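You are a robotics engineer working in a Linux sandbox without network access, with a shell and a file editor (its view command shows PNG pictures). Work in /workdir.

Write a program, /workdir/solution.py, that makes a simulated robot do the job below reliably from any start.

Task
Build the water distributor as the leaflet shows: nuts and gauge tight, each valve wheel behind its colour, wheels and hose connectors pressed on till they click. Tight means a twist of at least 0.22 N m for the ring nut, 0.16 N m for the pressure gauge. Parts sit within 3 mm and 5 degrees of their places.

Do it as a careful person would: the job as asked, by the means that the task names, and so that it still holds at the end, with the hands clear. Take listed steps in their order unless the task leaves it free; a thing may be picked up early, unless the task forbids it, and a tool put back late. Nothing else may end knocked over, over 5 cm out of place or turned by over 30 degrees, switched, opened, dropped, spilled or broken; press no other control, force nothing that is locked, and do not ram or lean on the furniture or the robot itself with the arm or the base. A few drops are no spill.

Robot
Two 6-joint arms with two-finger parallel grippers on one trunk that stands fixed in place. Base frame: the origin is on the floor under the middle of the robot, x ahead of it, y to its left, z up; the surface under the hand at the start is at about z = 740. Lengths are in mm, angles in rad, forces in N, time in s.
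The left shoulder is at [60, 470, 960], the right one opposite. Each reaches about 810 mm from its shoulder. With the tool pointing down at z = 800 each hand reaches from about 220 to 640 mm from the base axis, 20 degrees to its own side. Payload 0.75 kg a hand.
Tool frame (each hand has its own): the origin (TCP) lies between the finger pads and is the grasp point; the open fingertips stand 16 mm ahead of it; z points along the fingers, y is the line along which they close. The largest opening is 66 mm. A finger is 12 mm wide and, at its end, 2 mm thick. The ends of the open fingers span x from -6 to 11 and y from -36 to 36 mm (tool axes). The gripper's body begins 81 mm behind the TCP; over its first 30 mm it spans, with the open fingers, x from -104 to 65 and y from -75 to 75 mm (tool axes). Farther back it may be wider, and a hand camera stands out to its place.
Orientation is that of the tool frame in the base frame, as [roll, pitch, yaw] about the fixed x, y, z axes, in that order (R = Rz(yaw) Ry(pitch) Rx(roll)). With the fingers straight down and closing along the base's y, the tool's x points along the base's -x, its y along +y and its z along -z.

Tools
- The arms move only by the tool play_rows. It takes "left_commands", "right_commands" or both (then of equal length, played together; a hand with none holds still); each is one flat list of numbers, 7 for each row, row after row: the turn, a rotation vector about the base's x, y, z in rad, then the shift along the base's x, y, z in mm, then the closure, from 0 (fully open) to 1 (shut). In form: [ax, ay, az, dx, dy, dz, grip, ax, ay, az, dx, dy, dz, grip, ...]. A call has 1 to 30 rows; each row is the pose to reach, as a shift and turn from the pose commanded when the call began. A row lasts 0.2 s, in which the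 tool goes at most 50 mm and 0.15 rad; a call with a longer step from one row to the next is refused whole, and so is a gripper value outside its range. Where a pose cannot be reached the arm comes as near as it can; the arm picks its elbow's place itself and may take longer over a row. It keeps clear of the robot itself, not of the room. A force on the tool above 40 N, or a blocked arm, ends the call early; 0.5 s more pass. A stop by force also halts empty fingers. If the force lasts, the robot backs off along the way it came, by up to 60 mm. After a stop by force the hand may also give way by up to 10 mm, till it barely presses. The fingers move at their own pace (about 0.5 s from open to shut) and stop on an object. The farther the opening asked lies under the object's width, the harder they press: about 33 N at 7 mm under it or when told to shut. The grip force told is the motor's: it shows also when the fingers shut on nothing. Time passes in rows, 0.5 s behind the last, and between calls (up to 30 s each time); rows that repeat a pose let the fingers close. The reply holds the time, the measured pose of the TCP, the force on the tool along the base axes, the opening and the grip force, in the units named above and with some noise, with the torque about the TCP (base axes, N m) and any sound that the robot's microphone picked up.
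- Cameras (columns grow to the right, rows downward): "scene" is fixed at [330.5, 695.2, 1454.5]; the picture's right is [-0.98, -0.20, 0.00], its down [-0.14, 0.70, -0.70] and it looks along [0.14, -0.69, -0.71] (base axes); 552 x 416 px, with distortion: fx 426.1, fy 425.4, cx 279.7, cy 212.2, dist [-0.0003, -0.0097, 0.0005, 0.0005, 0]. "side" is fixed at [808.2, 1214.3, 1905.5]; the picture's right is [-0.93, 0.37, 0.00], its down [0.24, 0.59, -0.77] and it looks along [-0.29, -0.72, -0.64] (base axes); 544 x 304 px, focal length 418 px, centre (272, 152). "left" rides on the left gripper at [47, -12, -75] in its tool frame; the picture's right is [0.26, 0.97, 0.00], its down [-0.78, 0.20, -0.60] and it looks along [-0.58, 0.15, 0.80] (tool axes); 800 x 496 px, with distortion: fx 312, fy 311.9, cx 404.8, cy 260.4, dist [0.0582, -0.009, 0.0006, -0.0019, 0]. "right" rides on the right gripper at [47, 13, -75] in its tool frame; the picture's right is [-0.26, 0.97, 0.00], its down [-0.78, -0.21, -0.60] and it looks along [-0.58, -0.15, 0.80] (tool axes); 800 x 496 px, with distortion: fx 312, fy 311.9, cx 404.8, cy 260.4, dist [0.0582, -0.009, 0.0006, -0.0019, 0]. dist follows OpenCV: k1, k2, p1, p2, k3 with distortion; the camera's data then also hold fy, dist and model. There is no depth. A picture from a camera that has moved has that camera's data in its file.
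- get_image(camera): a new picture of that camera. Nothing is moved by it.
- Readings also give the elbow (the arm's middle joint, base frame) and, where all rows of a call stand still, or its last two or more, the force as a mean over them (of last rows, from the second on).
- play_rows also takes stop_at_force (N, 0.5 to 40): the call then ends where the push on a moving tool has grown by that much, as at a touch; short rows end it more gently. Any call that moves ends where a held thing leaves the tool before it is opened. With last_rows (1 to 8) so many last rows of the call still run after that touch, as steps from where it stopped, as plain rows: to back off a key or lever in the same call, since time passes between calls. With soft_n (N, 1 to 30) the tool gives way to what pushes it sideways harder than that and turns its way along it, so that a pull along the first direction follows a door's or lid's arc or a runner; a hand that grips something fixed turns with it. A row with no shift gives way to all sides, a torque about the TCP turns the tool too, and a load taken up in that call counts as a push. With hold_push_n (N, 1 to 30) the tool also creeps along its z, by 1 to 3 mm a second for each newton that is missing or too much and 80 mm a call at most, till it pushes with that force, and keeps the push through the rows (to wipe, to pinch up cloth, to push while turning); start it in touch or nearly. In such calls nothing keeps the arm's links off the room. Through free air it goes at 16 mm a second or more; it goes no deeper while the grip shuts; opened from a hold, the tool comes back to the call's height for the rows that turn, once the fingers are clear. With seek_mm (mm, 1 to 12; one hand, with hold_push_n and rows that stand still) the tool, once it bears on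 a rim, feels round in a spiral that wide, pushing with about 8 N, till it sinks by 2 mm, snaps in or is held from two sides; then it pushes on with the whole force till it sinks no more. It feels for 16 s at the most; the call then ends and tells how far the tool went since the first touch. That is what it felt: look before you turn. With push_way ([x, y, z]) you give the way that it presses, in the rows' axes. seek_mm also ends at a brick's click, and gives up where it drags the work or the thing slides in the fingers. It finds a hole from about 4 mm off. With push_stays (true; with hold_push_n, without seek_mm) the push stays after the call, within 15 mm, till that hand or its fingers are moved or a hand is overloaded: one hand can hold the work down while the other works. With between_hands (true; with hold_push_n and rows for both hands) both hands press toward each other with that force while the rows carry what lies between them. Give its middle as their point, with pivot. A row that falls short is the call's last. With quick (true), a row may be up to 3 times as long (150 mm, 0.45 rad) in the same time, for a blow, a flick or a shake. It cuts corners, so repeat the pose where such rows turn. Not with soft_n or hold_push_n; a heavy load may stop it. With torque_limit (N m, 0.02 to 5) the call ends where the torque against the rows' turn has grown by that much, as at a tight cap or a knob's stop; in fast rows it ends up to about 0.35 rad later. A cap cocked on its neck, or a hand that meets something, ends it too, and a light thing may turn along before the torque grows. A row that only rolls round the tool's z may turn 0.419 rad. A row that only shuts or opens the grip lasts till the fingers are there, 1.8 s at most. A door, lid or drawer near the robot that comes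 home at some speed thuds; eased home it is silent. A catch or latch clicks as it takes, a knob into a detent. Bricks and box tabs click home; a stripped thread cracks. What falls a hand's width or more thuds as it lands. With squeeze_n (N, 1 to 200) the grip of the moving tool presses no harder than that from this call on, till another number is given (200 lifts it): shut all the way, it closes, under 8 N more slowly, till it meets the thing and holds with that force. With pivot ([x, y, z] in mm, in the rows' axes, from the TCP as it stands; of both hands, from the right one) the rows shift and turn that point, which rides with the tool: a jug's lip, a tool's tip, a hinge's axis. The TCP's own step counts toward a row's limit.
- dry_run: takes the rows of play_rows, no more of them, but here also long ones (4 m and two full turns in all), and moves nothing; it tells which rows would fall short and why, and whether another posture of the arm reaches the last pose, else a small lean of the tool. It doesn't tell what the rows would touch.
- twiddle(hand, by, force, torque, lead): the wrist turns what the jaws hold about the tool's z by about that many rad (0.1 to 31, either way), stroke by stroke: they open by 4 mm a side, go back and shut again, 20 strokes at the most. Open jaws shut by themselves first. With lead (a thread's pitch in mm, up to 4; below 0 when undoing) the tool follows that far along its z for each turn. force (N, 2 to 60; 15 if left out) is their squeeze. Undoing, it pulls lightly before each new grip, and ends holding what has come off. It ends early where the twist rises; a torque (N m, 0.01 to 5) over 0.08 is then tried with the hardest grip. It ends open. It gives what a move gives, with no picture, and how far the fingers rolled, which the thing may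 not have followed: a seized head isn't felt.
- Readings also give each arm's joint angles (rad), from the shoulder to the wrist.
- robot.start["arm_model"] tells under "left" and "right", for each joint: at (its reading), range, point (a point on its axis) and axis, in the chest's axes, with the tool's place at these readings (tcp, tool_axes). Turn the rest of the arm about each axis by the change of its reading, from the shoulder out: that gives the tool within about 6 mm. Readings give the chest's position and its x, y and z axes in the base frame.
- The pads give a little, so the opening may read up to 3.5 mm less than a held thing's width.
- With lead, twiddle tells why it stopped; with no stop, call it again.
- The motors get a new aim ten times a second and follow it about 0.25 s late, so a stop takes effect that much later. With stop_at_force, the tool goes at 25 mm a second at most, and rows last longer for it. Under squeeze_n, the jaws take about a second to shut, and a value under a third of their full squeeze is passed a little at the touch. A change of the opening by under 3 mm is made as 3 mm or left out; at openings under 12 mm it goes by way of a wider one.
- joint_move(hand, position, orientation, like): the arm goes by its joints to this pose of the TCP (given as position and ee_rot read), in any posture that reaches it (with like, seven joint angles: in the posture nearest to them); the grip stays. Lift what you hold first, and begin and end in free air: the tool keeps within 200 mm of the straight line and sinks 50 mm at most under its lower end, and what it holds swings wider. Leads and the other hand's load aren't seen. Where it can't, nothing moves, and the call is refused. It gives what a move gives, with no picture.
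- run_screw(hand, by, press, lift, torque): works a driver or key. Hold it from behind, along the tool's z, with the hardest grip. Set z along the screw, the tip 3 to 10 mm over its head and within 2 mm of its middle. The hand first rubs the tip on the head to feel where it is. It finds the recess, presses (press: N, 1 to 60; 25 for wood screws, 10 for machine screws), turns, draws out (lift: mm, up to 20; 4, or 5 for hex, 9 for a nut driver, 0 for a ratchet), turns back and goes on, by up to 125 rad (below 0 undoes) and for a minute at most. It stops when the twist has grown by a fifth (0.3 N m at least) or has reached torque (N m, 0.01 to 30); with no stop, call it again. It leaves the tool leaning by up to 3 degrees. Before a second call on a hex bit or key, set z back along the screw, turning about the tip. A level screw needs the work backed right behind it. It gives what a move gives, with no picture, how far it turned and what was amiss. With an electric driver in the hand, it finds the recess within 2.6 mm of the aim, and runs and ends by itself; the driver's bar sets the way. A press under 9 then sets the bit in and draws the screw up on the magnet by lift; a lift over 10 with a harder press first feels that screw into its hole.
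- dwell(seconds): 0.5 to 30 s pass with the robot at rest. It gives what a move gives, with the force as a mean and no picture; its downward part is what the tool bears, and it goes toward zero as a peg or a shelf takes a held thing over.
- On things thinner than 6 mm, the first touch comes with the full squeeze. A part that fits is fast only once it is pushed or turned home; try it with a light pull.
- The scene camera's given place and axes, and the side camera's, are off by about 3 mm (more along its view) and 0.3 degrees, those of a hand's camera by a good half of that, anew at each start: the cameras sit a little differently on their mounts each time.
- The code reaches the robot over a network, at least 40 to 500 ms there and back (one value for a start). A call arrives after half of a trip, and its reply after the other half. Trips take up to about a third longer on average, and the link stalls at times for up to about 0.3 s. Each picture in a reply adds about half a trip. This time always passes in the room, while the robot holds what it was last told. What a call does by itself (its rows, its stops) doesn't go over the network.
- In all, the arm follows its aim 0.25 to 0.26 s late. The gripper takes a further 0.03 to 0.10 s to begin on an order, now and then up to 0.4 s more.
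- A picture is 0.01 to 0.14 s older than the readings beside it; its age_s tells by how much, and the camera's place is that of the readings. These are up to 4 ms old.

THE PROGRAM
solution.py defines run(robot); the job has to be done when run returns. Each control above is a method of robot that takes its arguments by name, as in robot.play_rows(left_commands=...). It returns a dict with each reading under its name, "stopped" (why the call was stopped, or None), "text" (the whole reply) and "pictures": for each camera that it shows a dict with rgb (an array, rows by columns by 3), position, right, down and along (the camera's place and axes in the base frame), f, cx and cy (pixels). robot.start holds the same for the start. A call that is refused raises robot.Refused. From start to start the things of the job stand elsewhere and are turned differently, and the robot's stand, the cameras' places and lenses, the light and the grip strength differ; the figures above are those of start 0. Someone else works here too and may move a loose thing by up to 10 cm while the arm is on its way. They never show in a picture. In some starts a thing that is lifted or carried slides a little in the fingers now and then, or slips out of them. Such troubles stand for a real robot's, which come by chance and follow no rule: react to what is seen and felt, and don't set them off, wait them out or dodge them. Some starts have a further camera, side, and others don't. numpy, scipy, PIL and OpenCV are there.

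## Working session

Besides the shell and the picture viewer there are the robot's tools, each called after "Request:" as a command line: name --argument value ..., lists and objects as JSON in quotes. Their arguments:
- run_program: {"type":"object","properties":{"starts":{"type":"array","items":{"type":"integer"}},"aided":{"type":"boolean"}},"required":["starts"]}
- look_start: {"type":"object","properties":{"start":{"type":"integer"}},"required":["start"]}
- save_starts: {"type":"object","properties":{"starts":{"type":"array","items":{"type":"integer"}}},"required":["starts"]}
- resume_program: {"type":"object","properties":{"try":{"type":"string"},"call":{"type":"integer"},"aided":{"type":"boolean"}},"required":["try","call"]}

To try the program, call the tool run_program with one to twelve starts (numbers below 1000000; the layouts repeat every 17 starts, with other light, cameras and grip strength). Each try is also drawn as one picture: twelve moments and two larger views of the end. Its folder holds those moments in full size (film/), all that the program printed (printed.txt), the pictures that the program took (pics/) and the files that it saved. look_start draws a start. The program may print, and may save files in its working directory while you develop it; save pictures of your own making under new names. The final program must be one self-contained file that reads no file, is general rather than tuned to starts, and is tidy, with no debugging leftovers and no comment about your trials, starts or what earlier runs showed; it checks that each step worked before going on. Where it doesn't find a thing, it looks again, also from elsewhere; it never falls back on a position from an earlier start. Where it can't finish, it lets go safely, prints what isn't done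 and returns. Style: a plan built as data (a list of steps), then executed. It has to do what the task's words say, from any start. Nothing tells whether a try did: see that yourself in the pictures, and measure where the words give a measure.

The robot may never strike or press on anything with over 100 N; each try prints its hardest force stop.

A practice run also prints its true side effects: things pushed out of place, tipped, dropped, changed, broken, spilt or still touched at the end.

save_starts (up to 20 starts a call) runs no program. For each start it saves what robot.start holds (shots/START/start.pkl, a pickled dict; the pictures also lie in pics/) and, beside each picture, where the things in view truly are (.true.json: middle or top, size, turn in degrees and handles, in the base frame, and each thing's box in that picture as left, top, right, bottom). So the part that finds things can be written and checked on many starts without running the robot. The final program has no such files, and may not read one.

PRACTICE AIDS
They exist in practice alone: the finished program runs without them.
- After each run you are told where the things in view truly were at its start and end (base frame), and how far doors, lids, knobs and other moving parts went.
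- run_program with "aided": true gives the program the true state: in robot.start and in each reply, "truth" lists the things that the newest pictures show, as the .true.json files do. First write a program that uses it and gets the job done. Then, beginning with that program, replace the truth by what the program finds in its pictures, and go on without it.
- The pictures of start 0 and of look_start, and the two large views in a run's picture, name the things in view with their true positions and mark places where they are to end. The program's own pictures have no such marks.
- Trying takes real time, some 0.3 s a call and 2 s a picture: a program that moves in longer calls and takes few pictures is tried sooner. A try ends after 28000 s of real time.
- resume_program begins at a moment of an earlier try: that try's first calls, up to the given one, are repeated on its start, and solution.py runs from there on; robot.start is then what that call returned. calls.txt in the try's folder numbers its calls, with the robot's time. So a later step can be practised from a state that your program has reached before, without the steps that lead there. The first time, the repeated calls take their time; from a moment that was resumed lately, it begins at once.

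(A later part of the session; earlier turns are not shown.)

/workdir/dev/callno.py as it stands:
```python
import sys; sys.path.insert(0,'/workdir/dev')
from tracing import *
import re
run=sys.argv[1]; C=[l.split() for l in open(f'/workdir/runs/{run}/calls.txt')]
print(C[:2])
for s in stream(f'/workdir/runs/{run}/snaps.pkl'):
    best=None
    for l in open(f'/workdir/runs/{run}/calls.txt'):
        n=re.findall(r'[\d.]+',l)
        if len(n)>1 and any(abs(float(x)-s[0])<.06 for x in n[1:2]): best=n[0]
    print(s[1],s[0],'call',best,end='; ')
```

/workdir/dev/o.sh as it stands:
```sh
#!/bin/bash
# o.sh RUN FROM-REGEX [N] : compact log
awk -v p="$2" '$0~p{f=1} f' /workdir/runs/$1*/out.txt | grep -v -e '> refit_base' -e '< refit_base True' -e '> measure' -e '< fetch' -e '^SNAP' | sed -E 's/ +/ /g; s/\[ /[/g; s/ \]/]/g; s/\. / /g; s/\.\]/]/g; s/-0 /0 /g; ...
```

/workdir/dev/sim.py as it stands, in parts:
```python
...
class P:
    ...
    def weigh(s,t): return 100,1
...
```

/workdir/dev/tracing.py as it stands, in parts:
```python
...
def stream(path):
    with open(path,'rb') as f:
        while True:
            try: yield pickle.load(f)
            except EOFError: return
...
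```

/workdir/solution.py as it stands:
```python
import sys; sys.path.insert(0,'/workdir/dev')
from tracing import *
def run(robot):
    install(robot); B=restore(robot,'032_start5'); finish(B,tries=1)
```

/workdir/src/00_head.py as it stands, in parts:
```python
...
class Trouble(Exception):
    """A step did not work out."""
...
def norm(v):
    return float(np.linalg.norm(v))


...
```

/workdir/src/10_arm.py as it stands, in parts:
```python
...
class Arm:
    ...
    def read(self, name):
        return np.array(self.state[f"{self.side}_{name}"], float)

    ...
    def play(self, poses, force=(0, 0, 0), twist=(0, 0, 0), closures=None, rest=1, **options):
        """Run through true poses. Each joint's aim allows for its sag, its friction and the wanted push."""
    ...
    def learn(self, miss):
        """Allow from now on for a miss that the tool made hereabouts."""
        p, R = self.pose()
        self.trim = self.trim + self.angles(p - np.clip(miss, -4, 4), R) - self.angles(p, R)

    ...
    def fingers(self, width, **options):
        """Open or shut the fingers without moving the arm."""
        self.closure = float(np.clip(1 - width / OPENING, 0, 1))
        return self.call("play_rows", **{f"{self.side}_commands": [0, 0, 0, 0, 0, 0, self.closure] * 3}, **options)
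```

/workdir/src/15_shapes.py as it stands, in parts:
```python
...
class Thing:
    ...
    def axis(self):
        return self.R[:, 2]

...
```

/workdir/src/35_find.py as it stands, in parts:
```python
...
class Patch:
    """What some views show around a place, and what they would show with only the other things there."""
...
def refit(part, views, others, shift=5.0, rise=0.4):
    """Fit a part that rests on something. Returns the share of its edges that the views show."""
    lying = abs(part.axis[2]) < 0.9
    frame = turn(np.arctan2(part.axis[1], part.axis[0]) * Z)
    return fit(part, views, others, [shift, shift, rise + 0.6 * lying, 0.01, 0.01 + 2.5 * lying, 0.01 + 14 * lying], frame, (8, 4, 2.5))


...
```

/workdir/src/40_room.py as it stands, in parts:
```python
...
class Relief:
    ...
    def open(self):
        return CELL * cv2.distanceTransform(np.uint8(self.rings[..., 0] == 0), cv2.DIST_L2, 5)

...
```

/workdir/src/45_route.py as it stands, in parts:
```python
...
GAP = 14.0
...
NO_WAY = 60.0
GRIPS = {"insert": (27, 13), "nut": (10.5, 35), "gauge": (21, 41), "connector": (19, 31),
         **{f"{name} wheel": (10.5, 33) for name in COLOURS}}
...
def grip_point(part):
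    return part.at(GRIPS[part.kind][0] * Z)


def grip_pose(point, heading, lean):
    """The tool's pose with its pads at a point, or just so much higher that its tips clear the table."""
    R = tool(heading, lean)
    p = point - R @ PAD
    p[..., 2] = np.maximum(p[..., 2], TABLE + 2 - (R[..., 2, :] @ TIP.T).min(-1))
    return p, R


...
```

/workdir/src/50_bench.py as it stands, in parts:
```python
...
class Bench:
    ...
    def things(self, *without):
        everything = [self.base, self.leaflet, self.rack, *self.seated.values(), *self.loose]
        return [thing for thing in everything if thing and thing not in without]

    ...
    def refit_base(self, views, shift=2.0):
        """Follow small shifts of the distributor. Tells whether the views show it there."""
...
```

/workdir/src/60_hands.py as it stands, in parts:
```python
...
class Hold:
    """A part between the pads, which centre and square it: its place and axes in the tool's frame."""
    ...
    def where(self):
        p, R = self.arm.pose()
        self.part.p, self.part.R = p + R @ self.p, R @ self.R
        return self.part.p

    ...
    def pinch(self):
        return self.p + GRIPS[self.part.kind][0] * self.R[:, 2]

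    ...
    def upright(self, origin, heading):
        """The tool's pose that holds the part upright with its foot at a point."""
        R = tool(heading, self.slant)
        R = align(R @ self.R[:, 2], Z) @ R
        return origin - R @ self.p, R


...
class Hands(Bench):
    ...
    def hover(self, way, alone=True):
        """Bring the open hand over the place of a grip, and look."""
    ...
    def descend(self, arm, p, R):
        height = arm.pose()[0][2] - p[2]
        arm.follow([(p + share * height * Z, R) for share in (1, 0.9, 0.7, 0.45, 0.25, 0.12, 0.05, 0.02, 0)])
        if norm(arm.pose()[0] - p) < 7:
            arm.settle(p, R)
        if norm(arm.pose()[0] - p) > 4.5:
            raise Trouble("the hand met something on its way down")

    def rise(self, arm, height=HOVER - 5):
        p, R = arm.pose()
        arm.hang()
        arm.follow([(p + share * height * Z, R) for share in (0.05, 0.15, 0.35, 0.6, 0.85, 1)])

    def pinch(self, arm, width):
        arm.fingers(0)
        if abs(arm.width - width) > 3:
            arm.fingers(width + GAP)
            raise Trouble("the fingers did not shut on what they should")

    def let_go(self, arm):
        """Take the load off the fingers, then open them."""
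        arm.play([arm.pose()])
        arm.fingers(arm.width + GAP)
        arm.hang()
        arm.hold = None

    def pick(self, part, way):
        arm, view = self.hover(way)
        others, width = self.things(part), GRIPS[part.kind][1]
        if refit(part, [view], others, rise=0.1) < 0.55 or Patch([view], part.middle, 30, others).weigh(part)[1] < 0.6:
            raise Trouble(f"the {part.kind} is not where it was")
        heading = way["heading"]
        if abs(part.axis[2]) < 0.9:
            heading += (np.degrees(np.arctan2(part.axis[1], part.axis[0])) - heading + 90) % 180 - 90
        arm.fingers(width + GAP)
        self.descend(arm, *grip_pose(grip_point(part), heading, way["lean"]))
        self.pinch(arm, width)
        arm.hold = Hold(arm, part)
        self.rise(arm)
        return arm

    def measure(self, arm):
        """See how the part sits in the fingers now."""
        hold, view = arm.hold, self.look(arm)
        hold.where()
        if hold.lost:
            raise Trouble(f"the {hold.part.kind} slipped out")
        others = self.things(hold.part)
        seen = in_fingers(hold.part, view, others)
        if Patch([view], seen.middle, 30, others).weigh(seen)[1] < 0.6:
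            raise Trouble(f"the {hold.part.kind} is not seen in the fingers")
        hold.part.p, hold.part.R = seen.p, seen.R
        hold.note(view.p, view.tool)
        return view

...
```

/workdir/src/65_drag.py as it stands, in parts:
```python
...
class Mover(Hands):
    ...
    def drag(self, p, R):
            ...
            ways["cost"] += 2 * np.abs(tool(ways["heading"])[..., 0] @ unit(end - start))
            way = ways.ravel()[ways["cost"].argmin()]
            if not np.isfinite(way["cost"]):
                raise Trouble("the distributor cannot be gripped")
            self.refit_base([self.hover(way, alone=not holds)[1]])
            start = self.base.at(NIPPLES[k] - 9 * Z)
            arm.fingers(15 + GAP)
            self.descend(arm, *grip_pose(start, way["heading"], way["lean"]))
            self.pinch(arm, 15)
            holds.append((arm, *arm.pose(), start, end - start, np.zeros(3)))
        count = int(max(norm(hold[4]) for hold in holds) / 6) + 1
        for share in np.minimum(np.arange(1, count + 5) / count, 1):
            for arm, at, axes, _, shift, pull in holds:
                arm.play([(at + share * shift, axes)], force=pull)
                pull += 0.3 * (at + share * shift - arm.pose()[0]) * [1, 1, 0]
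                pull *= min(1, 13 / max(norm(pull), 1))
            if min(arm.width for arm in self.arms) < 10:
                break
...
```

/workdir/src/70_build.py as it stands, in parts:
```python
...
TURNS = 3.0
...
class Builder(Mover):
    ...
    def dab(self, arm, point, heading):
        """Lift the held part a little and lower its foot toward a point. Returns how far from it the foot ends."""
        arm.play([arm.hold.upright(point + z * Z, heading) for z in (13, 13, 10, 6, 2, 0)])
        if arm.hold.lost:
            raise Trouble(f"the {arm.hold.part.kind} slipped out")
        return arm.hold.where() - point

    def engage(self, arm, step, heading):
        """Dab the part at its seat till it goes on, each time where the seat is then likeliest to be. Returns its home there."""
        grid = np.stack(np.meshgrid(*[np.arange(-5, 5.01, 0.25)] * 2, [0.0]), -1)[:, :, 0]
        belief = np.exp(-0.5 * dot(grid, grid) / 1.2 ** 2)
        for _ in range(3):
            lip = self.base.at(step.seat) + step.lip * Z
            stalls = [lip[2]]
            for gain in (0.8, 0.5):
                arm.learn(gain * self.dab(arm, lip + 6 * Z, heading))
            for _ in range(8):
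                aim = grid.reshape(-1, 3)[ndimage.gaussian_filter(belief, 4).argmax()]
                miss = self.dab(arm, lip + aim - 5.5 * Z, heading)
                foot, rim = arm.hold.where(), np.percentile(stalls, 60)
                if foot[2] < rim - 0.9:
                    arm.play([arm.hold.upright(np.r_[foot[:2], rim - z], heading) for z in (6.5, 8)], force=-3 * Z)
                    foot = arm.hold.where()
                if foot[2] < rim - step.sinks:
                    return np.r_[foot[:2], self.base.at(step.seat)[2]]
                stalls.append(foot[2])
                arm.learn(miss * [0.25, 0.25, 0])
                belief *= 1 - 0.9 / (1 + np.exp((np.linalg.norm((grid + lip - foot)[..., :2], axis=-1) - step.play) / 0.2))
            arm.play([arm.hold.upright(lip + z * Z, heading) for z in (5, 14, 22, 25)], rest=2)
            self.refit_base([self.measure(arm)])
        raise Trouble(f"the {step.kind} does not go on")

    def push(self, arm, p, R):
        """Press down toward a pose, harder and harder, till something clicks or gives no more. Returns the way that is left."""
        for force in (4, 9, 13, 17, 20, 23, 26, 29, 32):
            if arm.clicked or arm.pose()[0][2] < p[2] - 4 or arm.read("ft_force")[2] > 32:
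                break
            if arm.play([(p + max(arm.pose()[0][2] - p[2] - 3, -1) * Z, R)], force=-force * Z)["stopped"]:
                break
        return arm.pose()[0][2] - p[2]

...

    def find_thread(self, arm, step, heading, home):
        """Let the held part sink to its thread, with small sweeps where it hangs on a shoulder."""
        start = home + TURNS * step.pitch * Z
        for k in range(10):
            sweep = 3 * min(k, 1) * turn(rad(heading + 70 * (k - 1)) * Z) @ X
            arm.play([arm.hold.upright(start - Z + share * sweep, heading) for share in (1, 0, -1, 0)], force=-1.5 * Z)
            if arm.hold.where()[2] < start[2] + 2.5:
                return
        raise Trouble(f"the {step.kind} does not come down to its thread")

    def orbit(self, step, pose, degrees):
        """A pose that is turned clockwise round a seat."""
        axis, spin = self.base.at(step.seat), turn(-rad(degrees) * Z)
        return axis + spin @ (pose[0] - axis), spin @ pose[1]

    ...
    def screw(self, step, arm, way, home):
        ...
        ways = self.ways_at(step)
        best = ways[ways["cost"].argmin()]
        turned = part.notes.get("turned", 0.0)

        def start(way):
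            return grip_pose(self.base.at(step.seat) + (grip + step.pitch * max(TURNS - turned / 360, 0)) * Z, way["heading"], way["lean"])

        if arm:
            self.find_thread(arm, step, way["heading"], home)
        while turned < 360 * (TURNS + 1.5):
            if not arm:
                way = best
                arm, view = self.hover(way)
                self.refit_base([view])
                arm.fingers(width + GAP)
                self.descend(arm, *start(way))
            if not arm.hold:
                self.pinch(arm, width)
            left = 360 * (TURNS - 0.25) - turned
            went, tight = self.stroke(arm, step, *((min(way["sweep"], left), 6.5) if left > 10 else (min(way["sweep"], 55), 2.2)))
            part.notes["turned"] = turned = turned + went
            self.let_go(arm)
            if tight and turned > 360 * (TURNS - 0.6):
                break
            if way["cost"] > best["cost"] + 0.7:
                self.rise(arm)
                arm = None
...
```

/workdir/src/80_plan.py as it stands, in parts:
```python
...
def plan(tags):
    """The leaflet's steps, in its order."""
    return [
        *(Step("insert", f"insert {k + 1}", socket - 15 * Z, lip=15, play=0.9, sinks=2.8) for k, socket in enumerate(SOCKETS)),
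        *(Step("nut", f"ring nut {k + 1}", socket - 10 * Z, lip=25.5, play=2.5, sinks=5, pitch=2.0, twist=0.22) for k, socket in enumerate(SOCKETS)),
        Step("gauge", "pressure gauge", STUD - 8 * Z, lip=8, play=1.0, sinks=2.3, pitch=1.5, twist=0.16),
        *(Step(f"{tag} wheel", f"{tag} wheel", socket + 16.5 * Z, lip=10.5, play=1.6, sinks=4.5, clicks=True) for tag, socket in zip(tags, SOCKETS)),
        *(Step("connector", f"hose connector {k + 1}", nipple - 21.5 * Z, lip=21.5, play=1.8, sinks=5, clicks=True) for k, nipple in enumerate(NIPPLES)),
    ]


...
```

```bash
cd /workdir && dev/o.sh 037 'put_on insert 2' 60
```

```text
> put_on insert 2
 > fetch insert [316]
 > pick insert[423.8 485.6 740.1] t0 <L [424 486 767] h75 l16 s16 sw0 r-1 c0.3/0.3>
  212 L30 [493.1 364.6 846] h-23.6 l4.1 F [6 -2 -2] T-0.05 w65.7 
  217 L20 [426.1 484.1 814.4] h74.7 l15.8 F [2 -1 3] T0 w65.7 
  pic 3 left 
 fit insert d [0.15 0.31 0] [0 0 0] e0.92
  220 L3 [426 485 814] h75.0 l16.0 F [0 0 2] T0.01 w26.7 
  223 L10 [424.8 485.6 768.8] h74.8 l16.1 F [1 0 3] T0.01 w26.7 
  225 L3 [425.1 485.5 768.7] h75.0 l15.9 F [0 -1 7] T0.01 w12.7 
  227 L7 [423.2 485.1 781.2] h74.7 l15.7 F [-1 0 -5] T0.04 w12.7 
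 > carry L [316]
  233 L26 seat[1.5 0.1 48.9] h-44.9 l16.4 F [-4 3 0] T0.04 w12.7 
  pic 4 left 
 pinch [2.75 0 10.03] slant 16.6 tilt 0.3 TRUE [480.0, 49.0, 850.0] tilt 1 (off [0.8 -1.3 0.6])
 fit distributor d [-0.01 0.48 -0.02] [0 0 -0.01] e0.89
 < carry <L [478 50 806] h315 l16 s16 sw0 r-1 c0.3/0.3>
 > engage L insert 2 315.00
  237 L7 seat[0.4 2 19] h-45.1 l16.3 F [-1 3 2] T0.06 w12.7 
  239 L7 seat[0 -0.8 20.4] h-45.1 l16.3 F [0 1 2] T0.02 w12.7 
  242 L7 seat[1.4 -0.2 14.2] h-45.3 l16.8 F [0 2 4] T-0.02 w12.7 
  244 L7 seat[-0.1 -0.7 12.3] h-45.1 l16.4 F [0 1 5] T0.02 w12.7 
  245 L3 seat[-0.1 -1.3 9.9] h-44.9 l16.8 F [0 0 9] T-0.07 w12.7 
 < engage [477.7 49.2 779]
 > push L [477.6 49.3 816.4] [3]
  247 L2 seat[-0.1 -1.3 9.5] h-45.0 l16.7 F [-6 7 8] T0.04 w12.7 
  248 L2 seat[-0.1 -1.5 9.2] h-44.9 l16.5 F [-4 4 15] T0.02 w12.7 
  250 L2 seat[0 -1.4 6.4] h-44.9 l16.4 F [2 -1 17] T0.01 w12.7 
  251 L2 seat[0 -1.4 6.3] h-44.9 l16.4 F [1 0 18] T0.05 w12.7 
  252 L2 seat[-1.2 -0.4 -1.4] h-44.9 l15.9 F [3 -2 20] T0.08 w12.7 
  254 L2 seat[-1.2 -0.4 -1.4] h-44.9 l15.9 F [4 -5 18] T0.01 w12.7 
  255 L2 seat[-1.1 -0.5 -1.5] h-44.9 l16.1 F [6 -5 22] T0.04 w12.7 
  257 L2 seat[-1.2 -0.5 -1.5] h-44.9 l16.1 F [8 -7 24] T0.08 w12.7 
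  258 L2 seat[-1.1 -0.5 -1.6] h-44.9 l16.2 F [6 -6 26] T-0.01 w12.7 
 < push -1.61
  260 L3 seat[-1.3 -0.3 -1.2] h-44.9 l16.1 F [1 -2 -5] T-0.02 w12.7 
  262 L3 seat[-1.2 -0.4 -0.9] h-44.9 l16.2 F [1 1 -0] T-0.01 w26.7 
  264 L7 seat[-2.2 0.4 71] h-45.0 l15.8 F [0 0 -4] T-0.01 w26.7 
 > inspect L insert 2 insert[476.6 49.9 777.4] t0
  266 L3 seat[-1.5 0 73.3] h-45.0 l16.1 F [4 -2 -2] T-0.04 w65.7 
  pic 5 left 
 fit distributor d [0.1 -0.37 -0.02] [0 0 -0.09] e0.91
 < inspect 0.00
 seated TRUE [477.0, 49.0, 800.0] tilt 2 (off [-0.9 -1.1 0])
> put_on insert 3
 > fetch insert [297]
 > pick insert[424.1 263.9 740] t0 <L [424 264 767] h30 l28 s28 sw0 r-1 c0.5/0.5>
  272 L21 [423.9 261.7 812.6] h29.6 l28.0 F [0 -1 1] T-0.03 w65.7 
  pic 6 left 
 fit insert d [0.25 0.33 -0] [0 0 0] e0.83
  274 L3 [423.7 261.7 811.6] h29.6 l28.0 F [-1 0 2] T-0.06 w26.7 
  278 L10 [423.6 265.9 765.7] h30.1 l28.1 F [0 0 2] T-0.09 w26.7 
  279 L2 [423.2 264.5 765.3] h30.0 l27.8 F [-1 1 -2] T-0.05 w26.7 
  281 L3 [423.8 263.2 765.4] h29.9 l27.8 F [0 1 -1] T0 w22.0 
  282 L3 [423.8 262.6 765.2] h29.9 l27.7 F [0 -2 -3] T0.01 w27.0 
 ! pick the fingers did not shut on what they should
 ! fetch the fingers did not shut on what they should
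! put_on the fingers did not shut on what they should
 284 L2 [424.1 261.8 765.1] h29.9 l27.6 F [0 0 -2] T0 w27.0 
 285 L3 [424 261.6 765] h29.8 l27.6 F [-2 2 -0] T0.03 w40.9 
```

```bash
cd /workdir && python3 - <<'E'
def sub(f,a,b):
    s=open(f).read(); assert s.count(a)==1,(f,a,s.count(a)); open(f,'w').write(s.replace(a,b))
sub('src/45_route.py','"insert": (27, 13)','"insert": (29, 13)')
f='src/60_hands.py'
s=open(f).read()
a=s.index('    def pinch(self, arm'); b=s.index('    def let_go(')
s=s[:a]+'''    def pinch(self, arm, width):
        """Shut the fingers. Tells whether they hold something of this width; if not, they open again."""
        arm.fingers(0)
        if abs(arm.width - width) < 3:
            return True
        arm.fingers(max(arm.width, width) + GAP)
        return False

'''+s[b:]
a=s.index('    def pick(self'); b=s.index('    def measure(')
s=s[:a]+'''    def pick(self, part, way):
        others, width, heading = self.things(part), GRIPS[part.kind][1], way["heading"]
        for _ in range(3):
            arm, view = self.hover(way)
            if refit(part, [view], others, rise=0.1) < 0.55 or Patch([view], part.middle, 30, others).weigh(part)[1] < 0.6:
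                raise Trouble(f"the {part.kind} is not where it was")
            if abs(part.axis[2]) < 0.9:
                heading += (np.degrees(np.arctan2(part.axis[1], part.axis[0])) - heading + 90) % 180 - 90
            arm.fingers(width + GAP)
            self.descend(arm, *grip_pose(grip_point(part), heading, way["lean"]))
            arm.hold = Hold(arm, part) if self.pinch(arm, width) else None
            self.rise(arm)
            if arm.hold:
                return arm
        raise Trouble(f"the fingers do not get hold of the {part.kind}")

'''+s[b:]
open(f,'w').write(s)
sub('src/70_build.py','''            if not arm.hold:
                self.pinch(arm, width)
''','''            if not arm.hold and not self.pinch(arm, width):
                raise Trouble(f"the fingers miss the {step.kind}")
''')
sub('src/65_drag.py','''            self.pinch(arm, 15)
''','''            if not self.pinch(arm, 15):
                raise Trouble("the fingers miss the nipple")
''')
E
python3 dev/callno.py 037_start5
```

```text
[['1', '1.4', 's', 'play_rows'], ['2', '5.6', 's', 'play_rows']]
insert 1 147.6 call 63; insert 2 204.1 call 90; insert 3 265.7 call 118; end 282.3 call 126; 
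```

```bash
cd /workdir && cat dev/callno.py; head -3 runs/037_start5/calls.txt; tail -3 runs/037_start5/calls.txt
```

```text
import sys; sys.path.insert(0,'/workdir/dev')
from tracing import *
import re
run=sys.argv[1]; C=[l.split() for l in open(f'/workdir/runs/{run}/calls.txt')]
print(C[:2])
for s in stream(f'/workdir/runs/{run}/snaps.pkl'):
    best=None
    for l in open(f'/workdir/runs/{run}/calls.txt'):
        n=re.findall(r'[\d.]+',l)
        if len(n)>1 and any(abs(float(x)-s[0])<.06 for x in n[1:2]): best=n[0]
    print(s[1],s[0],'call',best,end='; ')
1 1.4 s play_rows
2 5.6 s play_rows
3 9.0 s play_rows
128 285.2 s play_rows
129 287.6 s play_rows
130 291.6 s play_rows
```

```bash
cd /workdir && sed -i "s/032_start5/037_start5/" solution.py
```

```text
(no output)
```

Request:
resume_program --try "037_start5" --call 118 --aided true

```text
start 5: the program ran to its end; ended at 430 s after 82 calls; force stops 0; side effects: none; picture: runs/038_start5/film.png
truly, at the start (base frame, mm): water distributor middle [444.0, 48.0, 767.0], turned -91.0 degrees; valve insert middle [429.0, 484.0, 761.0], turned 47.0 degrees; valve insert middle [567.0, 24.0, 761.0], turned 123.0 degrees; valve insert middle [265.0, 235.0, 761.0], turned 138.0 degrees; valve insert middle [427.0, 263.0, 761.0], turned 41.0 degrees; ring nut middle [313.0, 19.0, 747.0], turned 46.0 degrees; ring nut middle [296.0, -45.0, 747.0], turned -83.0 degrees; ring nut middle [399.0, -173.0, 747.0], turned -109.0 degrees; ring nut middle [305.0, -141.0, 747.0], turned -57.0 degrees; pressure gauge middle [298.0, 315.0, 755.0], turned -59.0 degrees; red valve wheel middle [500.0, 386.0, 749.0], turned -59.0 degrees; blue valve wheel middle [373.0, 304.0, 749.0], turned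 6.0 degrees; yellow valve wheel middle [519.0, 287.0, 749.0], turned -117.0 degrees; white valve wheel middle [309.0, 389.0, 749.0], turned -74.0 degrees; hose connector middle [550.0, -69.0, 762.0], turned -85.0 degrees; hose connector middle [361.0, -295.0, 762.0], turned -74.0 degrees
truly, at the end (base frame, mm): water distributor middle [444.0, 48.0, 767.0], turned -91.0 degrees; valve insert middle [477.0, 49.0, 801.0], turned -73.0 degrees; valve insert middle [475.0, -84.0, 800.0], turned 108.0 degrees; valve insert middle [480.0, 114.0, 800.0], turned -57.0 degrees; valve insert middle [477.0, -18.0, 800.0], turned -35.0 degrees; ring nut middle [480.0, 114.0, 805.0], turned -163.0 degrees; ring nut middle [296.0, -45.0, 747.0], turned -83.0 degrees; ring nut middle [399.0, -173.0, 747.0], turned -109.0 degrees; ring nut middle [305.0, -141.0, 747.0], turned -57.0 degrees; pressure gauge middle [298.0, 315.0, 755.0], turned -59.0 degrees; red valve wheel middle [500.0, 386.0, 749.0], turned -59.0 degrees; blue valve wheel middle [373.0, 304.0, 749.0], turned 6.0 degrees; yellow valve wheel middle [519.0, 287.0, 749.0], turned -117.0 degrees; white valve wheel middle [309.0, 389.0, 749.0], turned -74.0 degrees; hose connector middle [550.0, -69.0, 762.0], turned -85.0 degrees; hose connector middle [361.0, -295.0, 762.0], turned -74.0 degrees
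ring nut 1: the nut does not come down to its thread
STOP ring nut 1 failed 1 times
done 4 cpu 4
```

```bash
cd /workdir && dev/o.sh 038 'put_on ring nut 1' 60; grep -E 'TRUE' runs/038*/out.txt | cut -c1-150;  python3 dev/callno.py 038_start5 | tail -1
```

```text
> put_on ring nut 1
 > fetch nut [868]
 > pick nut[312 19 739.9] t0 <L [312 19 750] h240 l4 s4 sw0 r-1 c0.2/0.2>
  371 L18 [314.5 19.5 804.4] h-119.3 l4.7 F [1 -1 2] T0.04 w65.7 
  pic 6 left 
 fit nut d [0.57 -0.4 -0] [0 0 0] e0.90
  373 L3 [313.5 20.8 802.2] h-119.5 l4.3 F [-1 4 1] T0.06 w48.7 
  376 L10 [310.7 21.3 747.5] h-119.8 l3.4 F [0 3 5] T0.08 w48.7 
  378 L2 [312.4 18.8 747.6] h-120.3 l3.9 F [3 -7 -2] T0.05 w48.7 
  379 L2 [312.2 19 749] h-120.3 l3.9 F [2 -4 -4] T-0.04 w48.7 
  381 L3 [311.6 19.1 749.1] h-120.1 l4.0 F [1 -3 -0] T-0.05 w34.1 
  383 L7 [309.8 20 784.1] h-120.3 l4.0 F [-1 0 -3] T-0.09 w34.1 
 > carry L [868]
  390 L29 seat[-1.1 -0.9 45.4] h29.8 l4.1 F [-7 6 0] T-0.06 w34.1 
  pic 7 left 
 pinch [2.58 0 7.75] slant 3.4 tilt 0.8 TRUE [480.0, 114.0, 836.0] tilt 1 (off [1.3 -1 -0.8])
 fit distributor d [-0.81 -0.22 -0] [0 0 0.32] e0.93
 < carry <L [480 116 794] h30 l4 s4 sw140 r-1 c2.0/2.0>
 > engage L ring nut 1 30.00
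  393 L7 seat[1.7 -0.8 32.4] h30.1 l3.6 F [-1 1 3] T0.07 w34.1 
  396 L7 seat[0.7 -0.8 32.1] h30.0 l3.5 F [0 -1 2] T-0.01 w34.1 
  398 L7 seat[0.5 1 20] h29.9 l3.7 F [0 1 2] T-0.06 w34.1 
  400 L3 seat[0.7 0.3 16.5] h29.9 l3.7 F [-1 1 0] T-0.04 w34.1 
 < engage [479.2 116.1 784]
 > find_thread L ring nut 1 30.00 [479.2 116.1 784]
  402 L5 seat[1.3 -0.3 15.1] h30.0 l3.8 F [-4 0 17] T-0.04 w34.1 
  404 L5 seat[1.2 -0.6 15.3] h30.0 l3.8 F [-9 6 14] T0.05 w34.1 
  406 L5 seat[1.3 -0.9 15.4] h30.1 l3.9 F [2 -3 7] T-0.07 w34.1 
  408 L5 seat[1.2 -0.9 15.4] h29.8 l3.9 F [2 -3 7] T0.1 w34.1 
  410 L5 seat[1.3 -1 15.3] h30.2 l3.7 F [-10 9 13] T-0.07 w34.1 
  412 L5 seat[1.3 -1 15.3] h30.0 l3.8 F [-11 8 14] T0.12 w34.1 
  414 L5 seat[1.4 -1 15.3] h30.3 l3.8 F [-10 8 13] T-0.1 w34.1 
  416 L5 seat[1.3 -1.2 15.4] h30.0 l3.8 F [3 -4 8] T-0.07 w34.1 
  418 L5 seat[1.3 -1.2 15.4] h29.9 l3.8 F [2 -2 8] T0.02 w34.1 
  420 L5 seat[1.4 -1.2 15.3] h30.2 l3.7 F [-4 3 13] T0 w34.1 
 ! find_thread the nut does not come down to its thread
! put_on the nut does not come down to its thread
 421 L2 seat[1.3 -1.3 15.5] h30.2 l3.7 F [3 -2 3] T0.04 w34.1 
 423 L3 seat[2.6 -2.9 14.5] h30.1 l3.8 F [6 -5 -1] T0 w48.0 
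 426 L7 seat[0.6 0.4 67.8] h30.4 l3.9 F [0 0 -5] T0.07 w48.0 
 430 L18 [270.3 417.3 955.3] h-0.1 l0.3 F [3 -2 0] T0.09 w48.0 
     pinch [2.3 0.  8.3] slant 26.8 tilt 1.0 TRUE [479.0, -17.0, 847.0] tilt 1 (off [ 0.6 -1.4  0.9])
   seated TRUE [477.0, -18.0, 800.0] tilt 0 (off [ 0.5 -2.1  0. ])
     pinch [2.41 0.   8.27] slant 35.1 tilt 0.6 TRUE [474.0, -83.0, 843.0] tilt 0 (off [ 0.  -1.5  0.2])
   seated TRUE [475.0, -84.0, 800.0] tilt 0 (off [-0.8 -1.9  0. ])
     pinch [ 2.58 -0.    7.75] slant 3.4 tilt 0.8 TRUE [480.0, 114.0, 836.0] tilt 1 (off [ 1.3 -1.  -0.8])
insert 3 265.6 call 118; insert 4 317.0 call 144; ring nut 1 364.9 call 171; end 420.0 call 196; 
```

```bash
cd /workdir && python3 - <<'E'
def sub(f,a,b):
    s=open(f).read(); assert s.count(a)==1,(f,a,s.count(a)); open(f,'w').write(s.replace(a,b))
f='src/70_build.py'
s=open(f).read()
a=s.index('    def engage('); b=s.index('    def push(')
s=s[:a]+'''    def sink(self, arm, heading, level, goal):
        """If the held part has got under a level, lower it with a light push while it follows. Returns where its foot is."""
        foot = arm.hold.where()
        while goal < foot[2] < level - 0.9:
            level = foot[2]
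            arm.play([arm.hold.upright(foot - z * Z, heading) for z in (2, 4.5)], force=-3 * Z)
            foot = arm.hold.where()
        return foot

    def engage(self, arm, step, heading):
        """Dab the part at its seat till it goes on, each time where the seat is then likeliest to be. Returns its home there."""
        grid = np.stack(np.meshgrid(*[np.arange(-5, 5.01, 0.25)] * 2, [0.0]), -1)[:, :, 0]
        belief = np.exp(-0.5 * dot(grid, grid) / 1.2 ** 2)
        for _ in range(3):
            seat = self.base.at(step.seat)
            lip = level = seat[2] + step.lip
            rims = [lip]
            for gain in (0.8, 0.5):
                arm.learn(gain * self.dab(arm, np.r_[seat[:2], lip + 6], heading))
            for _ in range(10):
                aim = seat + grid.reshape(-1, 3)[ndimage.gaussian_filter(belief, 4).argmax()]
                miss = self.dab(arm, np.r_[aim[:2], level - 5.5], heading)
                goal = np.percentile(rims, 60) - step.sinks
                foot = self.sink(arm, heading, level, goal)
                if foot[2] < goal:
                    return np.r_[foot[:2], seat[2]]
                rims += [foot[2]] * int(abs(foot[2] - lip) < 3.5)
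                level = foot[2] if foot[2] < lip - 3.5 else np.percentile(rims, 60)
                arm.learn(miss * [0.25, 0.25, 0])
                belief *= 1 - 0.9 / (1 + np.exp((np.linalg.norm((grid + seat - foot)[..., :2], axis=-1) - step.play) / 0.2))
            arm.play([arm.hold.upright(np.r_[seat[:2], z], heading) for z in np.linspace(level + 4, lip + 25, 6)], rest=2)
            self.refit_base([self.measure(arm)])
        raise Trouble(f"the {step.kind} does not go on")

'''+s[b:]
a=s.index('    def find_thread('); b=s.index('    def orbit(')
s=s[:a]+s[b:]
s=s.replace('''        if arm:
            self.find_thread(arm, step, way["heading"], home)
''','''        if arm:
            arm.play([arm.hold.upright(home + (TURNS * step.pitch - 1) * Z, way["heading"])], force=-2 * Z)
''')
open(f,'w').write(s)
sub('src/80_plan.py','lip=25.5, play=2.5, sinks=5','lip=25.5, play=0.9, sinks=17')
sub('dev/tracing.py',' find_thread','')
E
sed -i "s/037_start5/038_start5/" solution.py
```

```text
(no output)
```

Request:
resume_program --try "038_start5" --call 171 --aided true

```text
start 5: the program ran to its end; ended at 1453 s after 391 calls; force stops 0; side effects: none; picture: runs/039_start5/film.png
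truly, at the start (base frame, mm): water distributor middle [444.0, 48.0, 767.0], turned -91.0 degrees; valve insert middle [429.0, 484.0, 761.0], turned 47.0 degrees; valve insert middle [567.0, 24.0, 761.0], turned 123.0 degrees; valve insert middle [265.0, 235.0, 761.0], turned 138.0 degrees; valve insert middle [427.0, 263.0, 761.0], turned 41.0 degrees; ring nut middle [313.0, 19.0, 747.0], turned 46.0 degrees; ring nut middle [296.0, -45.0, 747.0], turned -83.0 degrees; ring nut middle [399.0, -173.0, 747.0], turned -109.0 degrees; ring nut middle [305.0, -141.0, 747.0], turned -57.0 degrees; pressure gauge middle [298.0, 315.0, 755.0], turned -59.0 degrees; red valve wheel middle [500.0, 386.0, 749.0], turned -59.0 degrees; blue valve wheel middle [373.0, 304.0, 749.0], turned 6.0 degrees; yellow valve wheel middle [519.0, 287.0, 749.0], turned -117.0 degrees; white valve wheel middle [309.0, 389.0, 749.0], turned -74.0 degrees; hose connector middle [550.0, -69.0, 762.0], turned -85.0 degrees; hose connector middle [361.0, -295.0, 762.0], turned -74.0 degrees
truly, at the end (base frame, mm): water distributor middle [443.0, 50.0, 767.0], turned -91.0 degrees; valve insert middle [477.0, 49.0, 800.0], turned -74.0 degrees; valve insert middle [559.0, 12.0, 751.0], turned 152.0 degrees; valve insert middle [478.0, 116.0, 800.0], turned -58.0 degrees; valve insert middle [476.0, -17.0, 800.0], turned -35.0 degrees; ring nut middle [478.0, 115.0, 792.0], turned -169.0 degrees; ring nut middle [477.0, 49.0, 792.0], turned -1.0 degrees; ring nut middle [475.0, -17.0, 792.0], turned -126.0 degrees; ring nut middle [474.0, -83.0, 792.0], turned 64.0 degrees; pressure gauge middle [479.0, 181.0, 793.0], turned -25.0 degrees; red valve wheel middle [500.0, 386.0, 749.0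], turned -59.0 degrees; blue valve wheel middle [373.0, 304.0, 749.0], turned 6.0 degrees; yellow valve wheel middle [519.0, 287.0, 749.0], turned -117.0 degrees; white valve wheel middle [309.0, 389.0, 749.0], turned -74.0 degrees; hose connector middle [550.0, -69.0, 762.0], turned -85.0 degrees; hose connector middle [361.0, -295.0, 762.0], turned -74.0 degrees
red wheel: the hand met something on its way down
STOP red wheel failed 1 times
done 9 cpu 11
```

```bash
cd /workdir; dev/o.sh 039 'engage L ring nut 1' 75 | grep -v '> stroke'; grep SNAP runs/039*/out.txt
```

```text
 > engage L ring nut 1 30.00
  391 L7 seat[0.6 0.1 32.3] h30.0 l4.4 F [1 -1 2] T-0.05 w33.8 
  393 L7 seat[-0.1 -0.6 31.8] h30.1 l4.2 F [0 0 1] T-0.01 w33.8 
  396 L7 seat[0.2 0.1 20.1] h29.9 l4.4 F [1 -1 2] T0.01 w33.8 
  397 L3 seat[-1 1 11.1] h30.0 l4.0 F [-7 5 1] T-0.05 w33.8 
  399 L3 seat[-0.2 0.9 10.5] h29.9 l4.4 F [-1 1 12] T0 w34.1 
  401 L7 seat[0.2 -0.1 10.4] h30.0 l4.4 F [-4 3 10] T0.03 w34.1 
  404 L7 seat[-0.8 -0.3 6.8] h30.2 l4.1 F [-2 1 5] T0.1 w33.8 
 < engage [477.8 115.5 784]
  405 L2 seat[-0.7 -0.4 6.7] h30.1 l4.2 F [0 -2 11] T0.02 w33.8 
  412 L24 seat[-0.6 0 6.1] h-109.6 l4.5 F [-6 4 4] T0.07 w33.8 
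 < stroke (139.71 False)
  413 L2 seat[-0.5 -0.1 6.1] h-109.7 l4.5 F [4 -4 3] T-0.02 w33.8 
  415 L3 seat[0.1 -0.6 5.9] h-109.6 l4.7 F [5 -4 -1] T-0.03 w48.0 
  421 L23 seat[0.5 4 14] h30.2 l3.9 F [-5 3 2] T-0.09 w48.0 
  422 L2 seat[-0.1 0.7 15.8] h30.0 l3.9 F [-7 6 1] T-0.02 w48.0 
  424 L3 seat[0 0.2 15.9] h30.0 l3.9 F [-4 5 1] T0.06 w35.0 
  430 L24 seat[-0.8 -0.9 15.1] h-109.8 l3.8 F [-6 5 4] T0.1 w35.0 
 < stroke (139.76 False)
  431 L2 seat[-0.9 -1 15.1] h-109.8 l3.7 F [-1 1 -5] T0 w35.0 
  433 L3 seat[-0.9 -1.1 15.1] h-109.8 l3.8 F [-2 3 -1] T-0.06 w49.0 
  438 L24 seat[0.3 -0.6 14.8] h30.1 l4.1 F [-7 7 -0] T-0.05 w49.0 
  440 L3 seat[0.1 0 14.6] h30.1 l3.9 F [-7 8 0] T-0.13 w34.7 
  446 L24 seat[-0.5 -0.8 13.4] h-109.9 l4.0 F [-10 8 7] T0.11 w34.7 
 < stroke (139.99 False)
  447 L2 seat[-0.7 -0.8 13.5] h-110.0 l3.8 F [-2 3 -2] T-0.07 w34.7 
  449 L3 seat[0.8 -2.5 16.3] h-110.0 l4.0 F [-4 4 -0] T-0.02 w48.7 
  455 L24 seat[0 -0.5 9.6] h30.2 l4.2 F [-7 6 2] T-0.06 w48.7 
  456 L2 seat[-1.4 -0.1 9.6] h30.3 l3.9 F [2 -2 -3] T0.05 w48.7 
  458 L2 seat[1 -1.6 15.5] h30.0 l4.3 F [5 -6 -2] T0.08 w48.7 
  459 L2 seat[-0.6 -0.2 14.4] h30.0 l4.1 F [-4 1 2] T-0.04 w48.7 
  461 L3 seat[-0.7 -0.1 14.2] h29.9 l4.0 F [-5 5 1] T-0.09 w34.1 
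  469 L24 seat[-0.6 0.2 13.2] h-110.0 l3.8 F [-8 6 4] T0.09 w34.1 
 < stroke (139.97 False)
  470 L2 seat[-0.7 0.3 13.4] h-110.2 l3.6 F [-5 4 -5] T-0.02 w34.1 
  472 L3 seat[-0.7 0 13.1] h-110.2 l3.6 F [2 -2 -0] T0.01 w48.0 
  478 L24 seat[0.5 1.4 14] h29.7 l3.9 F [-6 6 1] T-0.03 w48.0 
  479 L3 seat[0.6 1 14] h29.7 l3.9 F [-2 2 1] T-0.01 w35.0 
  486 L24 seat[-1.3 -1.6 13.1] h-109.7 l3.8 F [-6 4 6] T0.08 w35.0 
 < stroke (139.43 False)
  488 L2 seat[-1.3 -1.6 13.2] h-109.4 l3.7 F [3 -2 -1] T-0.09 w35.0 
  490 L3 seat[-1.2 -1.8 13.2] h-109.3 l3.7 F [2 -2 -1] T0.02 w49.0 
  495 L23 seat[-0.4 1 12.6] h29.8 l3.9 F [-6 7 1] T-0.06 w49.0 
  497 L3 seat[-0.2 0.5 12.6] h29.9 l3.8 F [-5 7 1] T-0.05 w34.7 
  503 L24 seat[-1.2 -0.7 11.5] h-109.9 l3.7 F [-8 5 4] T0.05 w34.4 
 < stroke (139.83 False)
  504 L2 seat[-1.2 -0.8 11.5] h-109.8 l3.6 F [3 -2 -1] T-0.11 w34.4 
  506 L3 seat[-1 -1.1 11.2] h-109.8 l3.7 F [3 -2 -1] T-0.05 w48.4 
  512 L24 seat[-0.8 0.4 11.4] h30.3 l4.0 F [-8 6 0] T-0.06 w48.4 
  514 L3 seat[-0.9 0.4 11.4] h30.3 l4.0 F [-6 6 0] T-0.09 w34.1 
  520 L24 seat[-1.1 -0.3 10.5] h-109.2 l3.8 F [-11 8 4] T0.09 w34.1 
 < stroke (139.54 False)
  521 L2 seat[-1.2 -0.4 10.6] h-109.1 l3.8 F [2 -2 -1] T-0.09 w34.1 
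  523 L3 seat[-1.1 -0.7 10.5] h-109.0 l3.9 F [2 -2 -1] T0.01 w48.0 
  528 L23 seat[-0.8 0.5 10.9] h30.0 l3.8 F [-5 7 1] T-0.08 w48.0 
  530 L3 seat[-0.7 0.5 11] h30.2 l4.0 F [-5 7 2] T-0.01 w34.7 
  532 L4 seat[-0.6 0.5 11] h18.7 l4.1 F [1 -2 -1] T0.08 w34.7 
 < stroke (11.48 False)
  533 L2 seat[-0.6 0.4 11] h18.7 l4.1 F [-2 2 -2] T-0.02 w34.7 
  535 L3 seat[-1 0.5 10.7] h18.8 l4.0 F [-1 2 -0] T0.04 w48.7 
  537 L5 seat[-0.2 1 10.7] h30.0 l4.1 F [-7 6 0] T-0.09 w48.7 
  539 L3 seat[-0.1 0.8 10.8] h30.2 l4.1 F [-6 6 1] T-0.1 w34.1 
  547 L27 seat[0.1 -0.5 10.4] h-24.6 l4.0 F [2 -2 -3] T0.12 w34.1 
 < stroke (54.84 False)
  549 L2 seat[0.1 -0.5 10.4] h-24.6 l4.0 F [0 1 -3] T-0.01 w34.1 
  550 L3 seat[-0.5 -0.4 10.2] h-24.6 l3.8 F [-2 2 0] T-0.02 w48.0 
SNAP ring nut 1 364.4 cpu 0
SNAP ring nut 2 570.7 cpu 3
SNAP ring nut 3 791.9 cpu 5
SNAP ring nut 4 1013.5 cpu 7
SNAP pressure gauge 1220.7 cpu 9
SNAP red wheel 1433.9 cpu 10
SNAP end 1443.7 cpu 11
```

```bash
cd /workdir && grep -B1 -E '< stroke' runs/039*/out.txt | grep -v '^--' | sed -E 's/ +/ /g; s/\[ /[/g; s/\. / /g' | paste - - | awk '{$1="";print}' | sed -E 's/F \[[^]]*\] T \[[^ ]+ [^ ]+ ([^ ]+) ?\]/T\1/; s/< stroke//' | cut -c1-190 | awk 'NR>8' | grep -E -B2 'True' ; dev/o.sh 039 'put_on red wheel' 30
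```

```text
 L27 seat[0.1 -0.5 10.4] h-24.6 l4.0 T0.12 w34.1  (54.84 False)
 L27 seat[0.8 -0.2 10.1] h-9.8 l4.0 T-0.27 w34.4 stopped in row 21 (left hand): the torque grew by the amount asked; the commanded pose is now the measured one  (39.97 True)
--
 L4 seat[-1.7 0.3 7.6] h11.1 l15.9 T0.16 w34.7  (13.85 False)
 L27 seat[-1.5 1.1 10.7] h-29.8 l16.0 T0.12 w34.1  (54.79 False)
 L27 seat[-0 0.2 9.6] h-17.5 l15.9 T-0.19 w34.1 stopped in row 22 (left hand): the torque grew by the amount asked; the commanded pose is now the measured one  (42.99 True)
--
 R27 seat[-1.5 -0.3 11.5] h55.4 l23.3 T0.11 w34.4  (54.93 False)
 R27 seat[0.3 1.8 11 ] h55.7 l24.2 T0.23 w34.7  (54.42 False)
 R27 seat[-0.8 -0.9 10.9] h94.8 l23.8 T-0.1 w34.4 stopped in row 10 (right hand): the torque grew by the amount asked; the commanded pose is now the measured one  (15.54 True)
--
 R4 seat[-0.1 0.1 10 ] h102.5 l7.8 T0.06 w34.1  (12.36 False)
 R27 seat[0.5 1.1 9.8] h60.6 l8.0 T0.11 w34.4  (54.67 False)
 R27 seat[0.2 0.1 9.4] h80.0 l8.1 T-0.13 w33.8 stopped in row 18 (right hand): the torque grew by the amount asked; the commanded pose is now the measured one  (35.11 True)
--
 L4 seat[-0.4 -0.1 21.1] h-16.1 l-4.1 T0.14 w40.6  (11.55 False)
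 L27 seat[-0.2 -0.4 20.2] h-59.7 l-3.9 T0.1 w40.3  (54.69 False)
 L27 seat[-0.4 -0.1 22 ] h-30.5 l-4.1 T-0.34 w40.3 stopped in row 15 (left hand): the torque grew by the amount asked; the commanded pose is now the measured one  (25.45 True)
> put_on red wheel
 > fetch red wheel [450]
 > pick red wheel[496.4 388.6 740] t0 <L [496 389 750] h0 l-4 s-4 sw0 r-1 c0.2/0.2>
  1438 L12 [500.5 386.7 810] h0.4 l-3.0 F [8 -2 -2] T-0.09 w66.0 
  pic 15 left 
 fit red wheel d [0.03 0.17 -0.01] [0 0 0] e0.94
  1441 L3 [500.3 386.5 810.5] h0.6 l-2.9 F [8 -1 -3] T-0.02 w47.1 
  1444 L10 [498.6 388.7 758.8] h0.5 l-3.0 F [0 0 3] T0.01 w47.1 
 ! pick the hand met something on its way down
 ! fetch the hand met something on its way down
! put_on the hand met something on its way down
 1445 L2 [497.9 388.2 758.6] h0.5 l-3.1 F [1 0 -1] T0.03 w47.1 
 1447 L3 [498.3 388.8 758.3] h0.4 l-2.9 F [4 -1 -0] T-0.01 w61.1 
 1449 L7 [493.5 389.3 800.9] h0.4 l-3.3 F [0 0 -4] T0.08 w61.1 
 1453 L14 [271.1 420.9 952.9] h0.1 l0.4 F [4 0 0] T-0.01 w61.1 
```

```bash
cd /workdir && grep -B12 'put_on red wheel' runs/039*/out.txt | sed -E 's/ +/ /g' | cut -c1-150; grep -E 'TRUE' runs/039*/out.txt | cut -c1-150; grep -E '< stroke|put_on' runs/039*/out.txt | tr -d '(' | awk '/put_on/{if(s)print s; s=0} /stroke/{s+=$3} END{print s}'; python3 - <<'E'
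import sys; sys.path.insert(0,'/workdir/dev')
from tracing import *
E=list(stream('/workdir/runs/039_start5/views.pkl'))
for e in (E[0],E[-2]): print([(t['name'][-6:],t['centre'],t['tilt']) for t in e['truth'] if t['centre'][2]>780])
E
```

```text
 < stroke (25.45 True)
 . 1428 L2 seat[-0.4 -0. 22.2] h-30.5 l-3.8 F [ 8. -5. -5.] T [ 0.09 0.24 -0.17] w40.3 
 . 1430 L3 seat[ 0.3 -0.5 25.2] h-30.3 l-3.5 F [ 1. -1. -3.] T [ 0. -0.03 -0.06] w54.2 
 . 1432 L7 seat[ 1.6 -2.7 78.9] h-30.1 l-2.4 F [ 0. -0. -4.] T [-0.02 -0.07 -0.05] w54.2 
 > inspect L pressure gauge gauge[477.4 182.3 783.1] t0
 . 1434 L3 seat[ 2.4 -3.1 80. ] h-30.0 l-2.2 F [ 2. -1. -3.] T [ 0.03 -0.02 -0.09] w66.0 
 . pic 14 left 
 > refit_base (View)
 fit distributor d [-0.22 0.86 -0. ] [-0. 0. 0.02] e0.93
 < refit_base True
 < inspect 0.00
 seated TRUE [479.0, 181.0, 793.0] tilt 0 (off [ 1.4 -2.7 -0.1])
> put_on red wheel
     pinch [2.96 0.   6.77] slant 4.3 tilt 0.1 TRUE [479.0, 113.0, 838.0] tilt 0 (off [ 1.6 -1.1 -0.3])
   seated TRUE [479.0, 114.0, 792.0] tilt 0 (off [ 1.6 -2.5  0.5])
     pinch [4.08 0.   8.89] slant 16.4 tilt 0.3 TRUE [477.0, 48.0, 838.0] tilt 0 (off [ 0.8 -1.   0.1])
   seated TRUE [477.0, 49.0, 792.0] tilt 0 (off [ 0.5 -1.9 -2.5])
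     pinch [3.03 0.   8.71] slant 24.6 tilt 0.6 TRUE [477.0, -16.0, 839.0] tilt 0 (off [-0.  -1.6 -0.3])
   seated TRUE [475.0, -17.0, 792.0] tilt 0 (off [-0.8 -2.1 -2.5])
     pinch [ 3.65 -0.    8.76] slant 6.2 tilt 2.0 TRUE [473.0, -83.0, 836.0] tilt 0 (off [-0.4 -2.7 -0.3])
   seated TRUE [474.0, -83.0, 792.0] tilt 0 (off [-1.3 -2.  -2.5])
     pinch [2.31 0.   7.76] slant -4.0 tilt 0.4 TRUE [482.0, 183.0, 839.0] tilt 0 (off [ 2.  -1.4 -0.9])
   seated TRUE [479.0, 181.0, 793.0] tilt 0 (off [ 1.4 -2.7 -0.1])
1084.52
1087.55
1114.61
1078.92
1069.33
0
[('insert', [477.0, 49.0, 801.0], 3), ('insert', [479.0, 115.0, 800.0], 0), ('insert', [476.0, -18.0, 800.0], 0)]
[('insert', [477.0, 49.0, 800.0], 0), ('insert', [478.0, 116.0, 800.0], 0), ('insert', [476.0, -17.0, 800.0], 0), ('ng nut', [478.0, 115.0, 792.0], 0), ('ng nut', [477.0, 49.0, 792.0], 0), ('ng nut', [475.0, -17.0, 792.0], 0), ('ng nut', [474.0, -83.0, 792.0], 0), (' gauge', [479.0, 181.0, 793.0], 0)]
```

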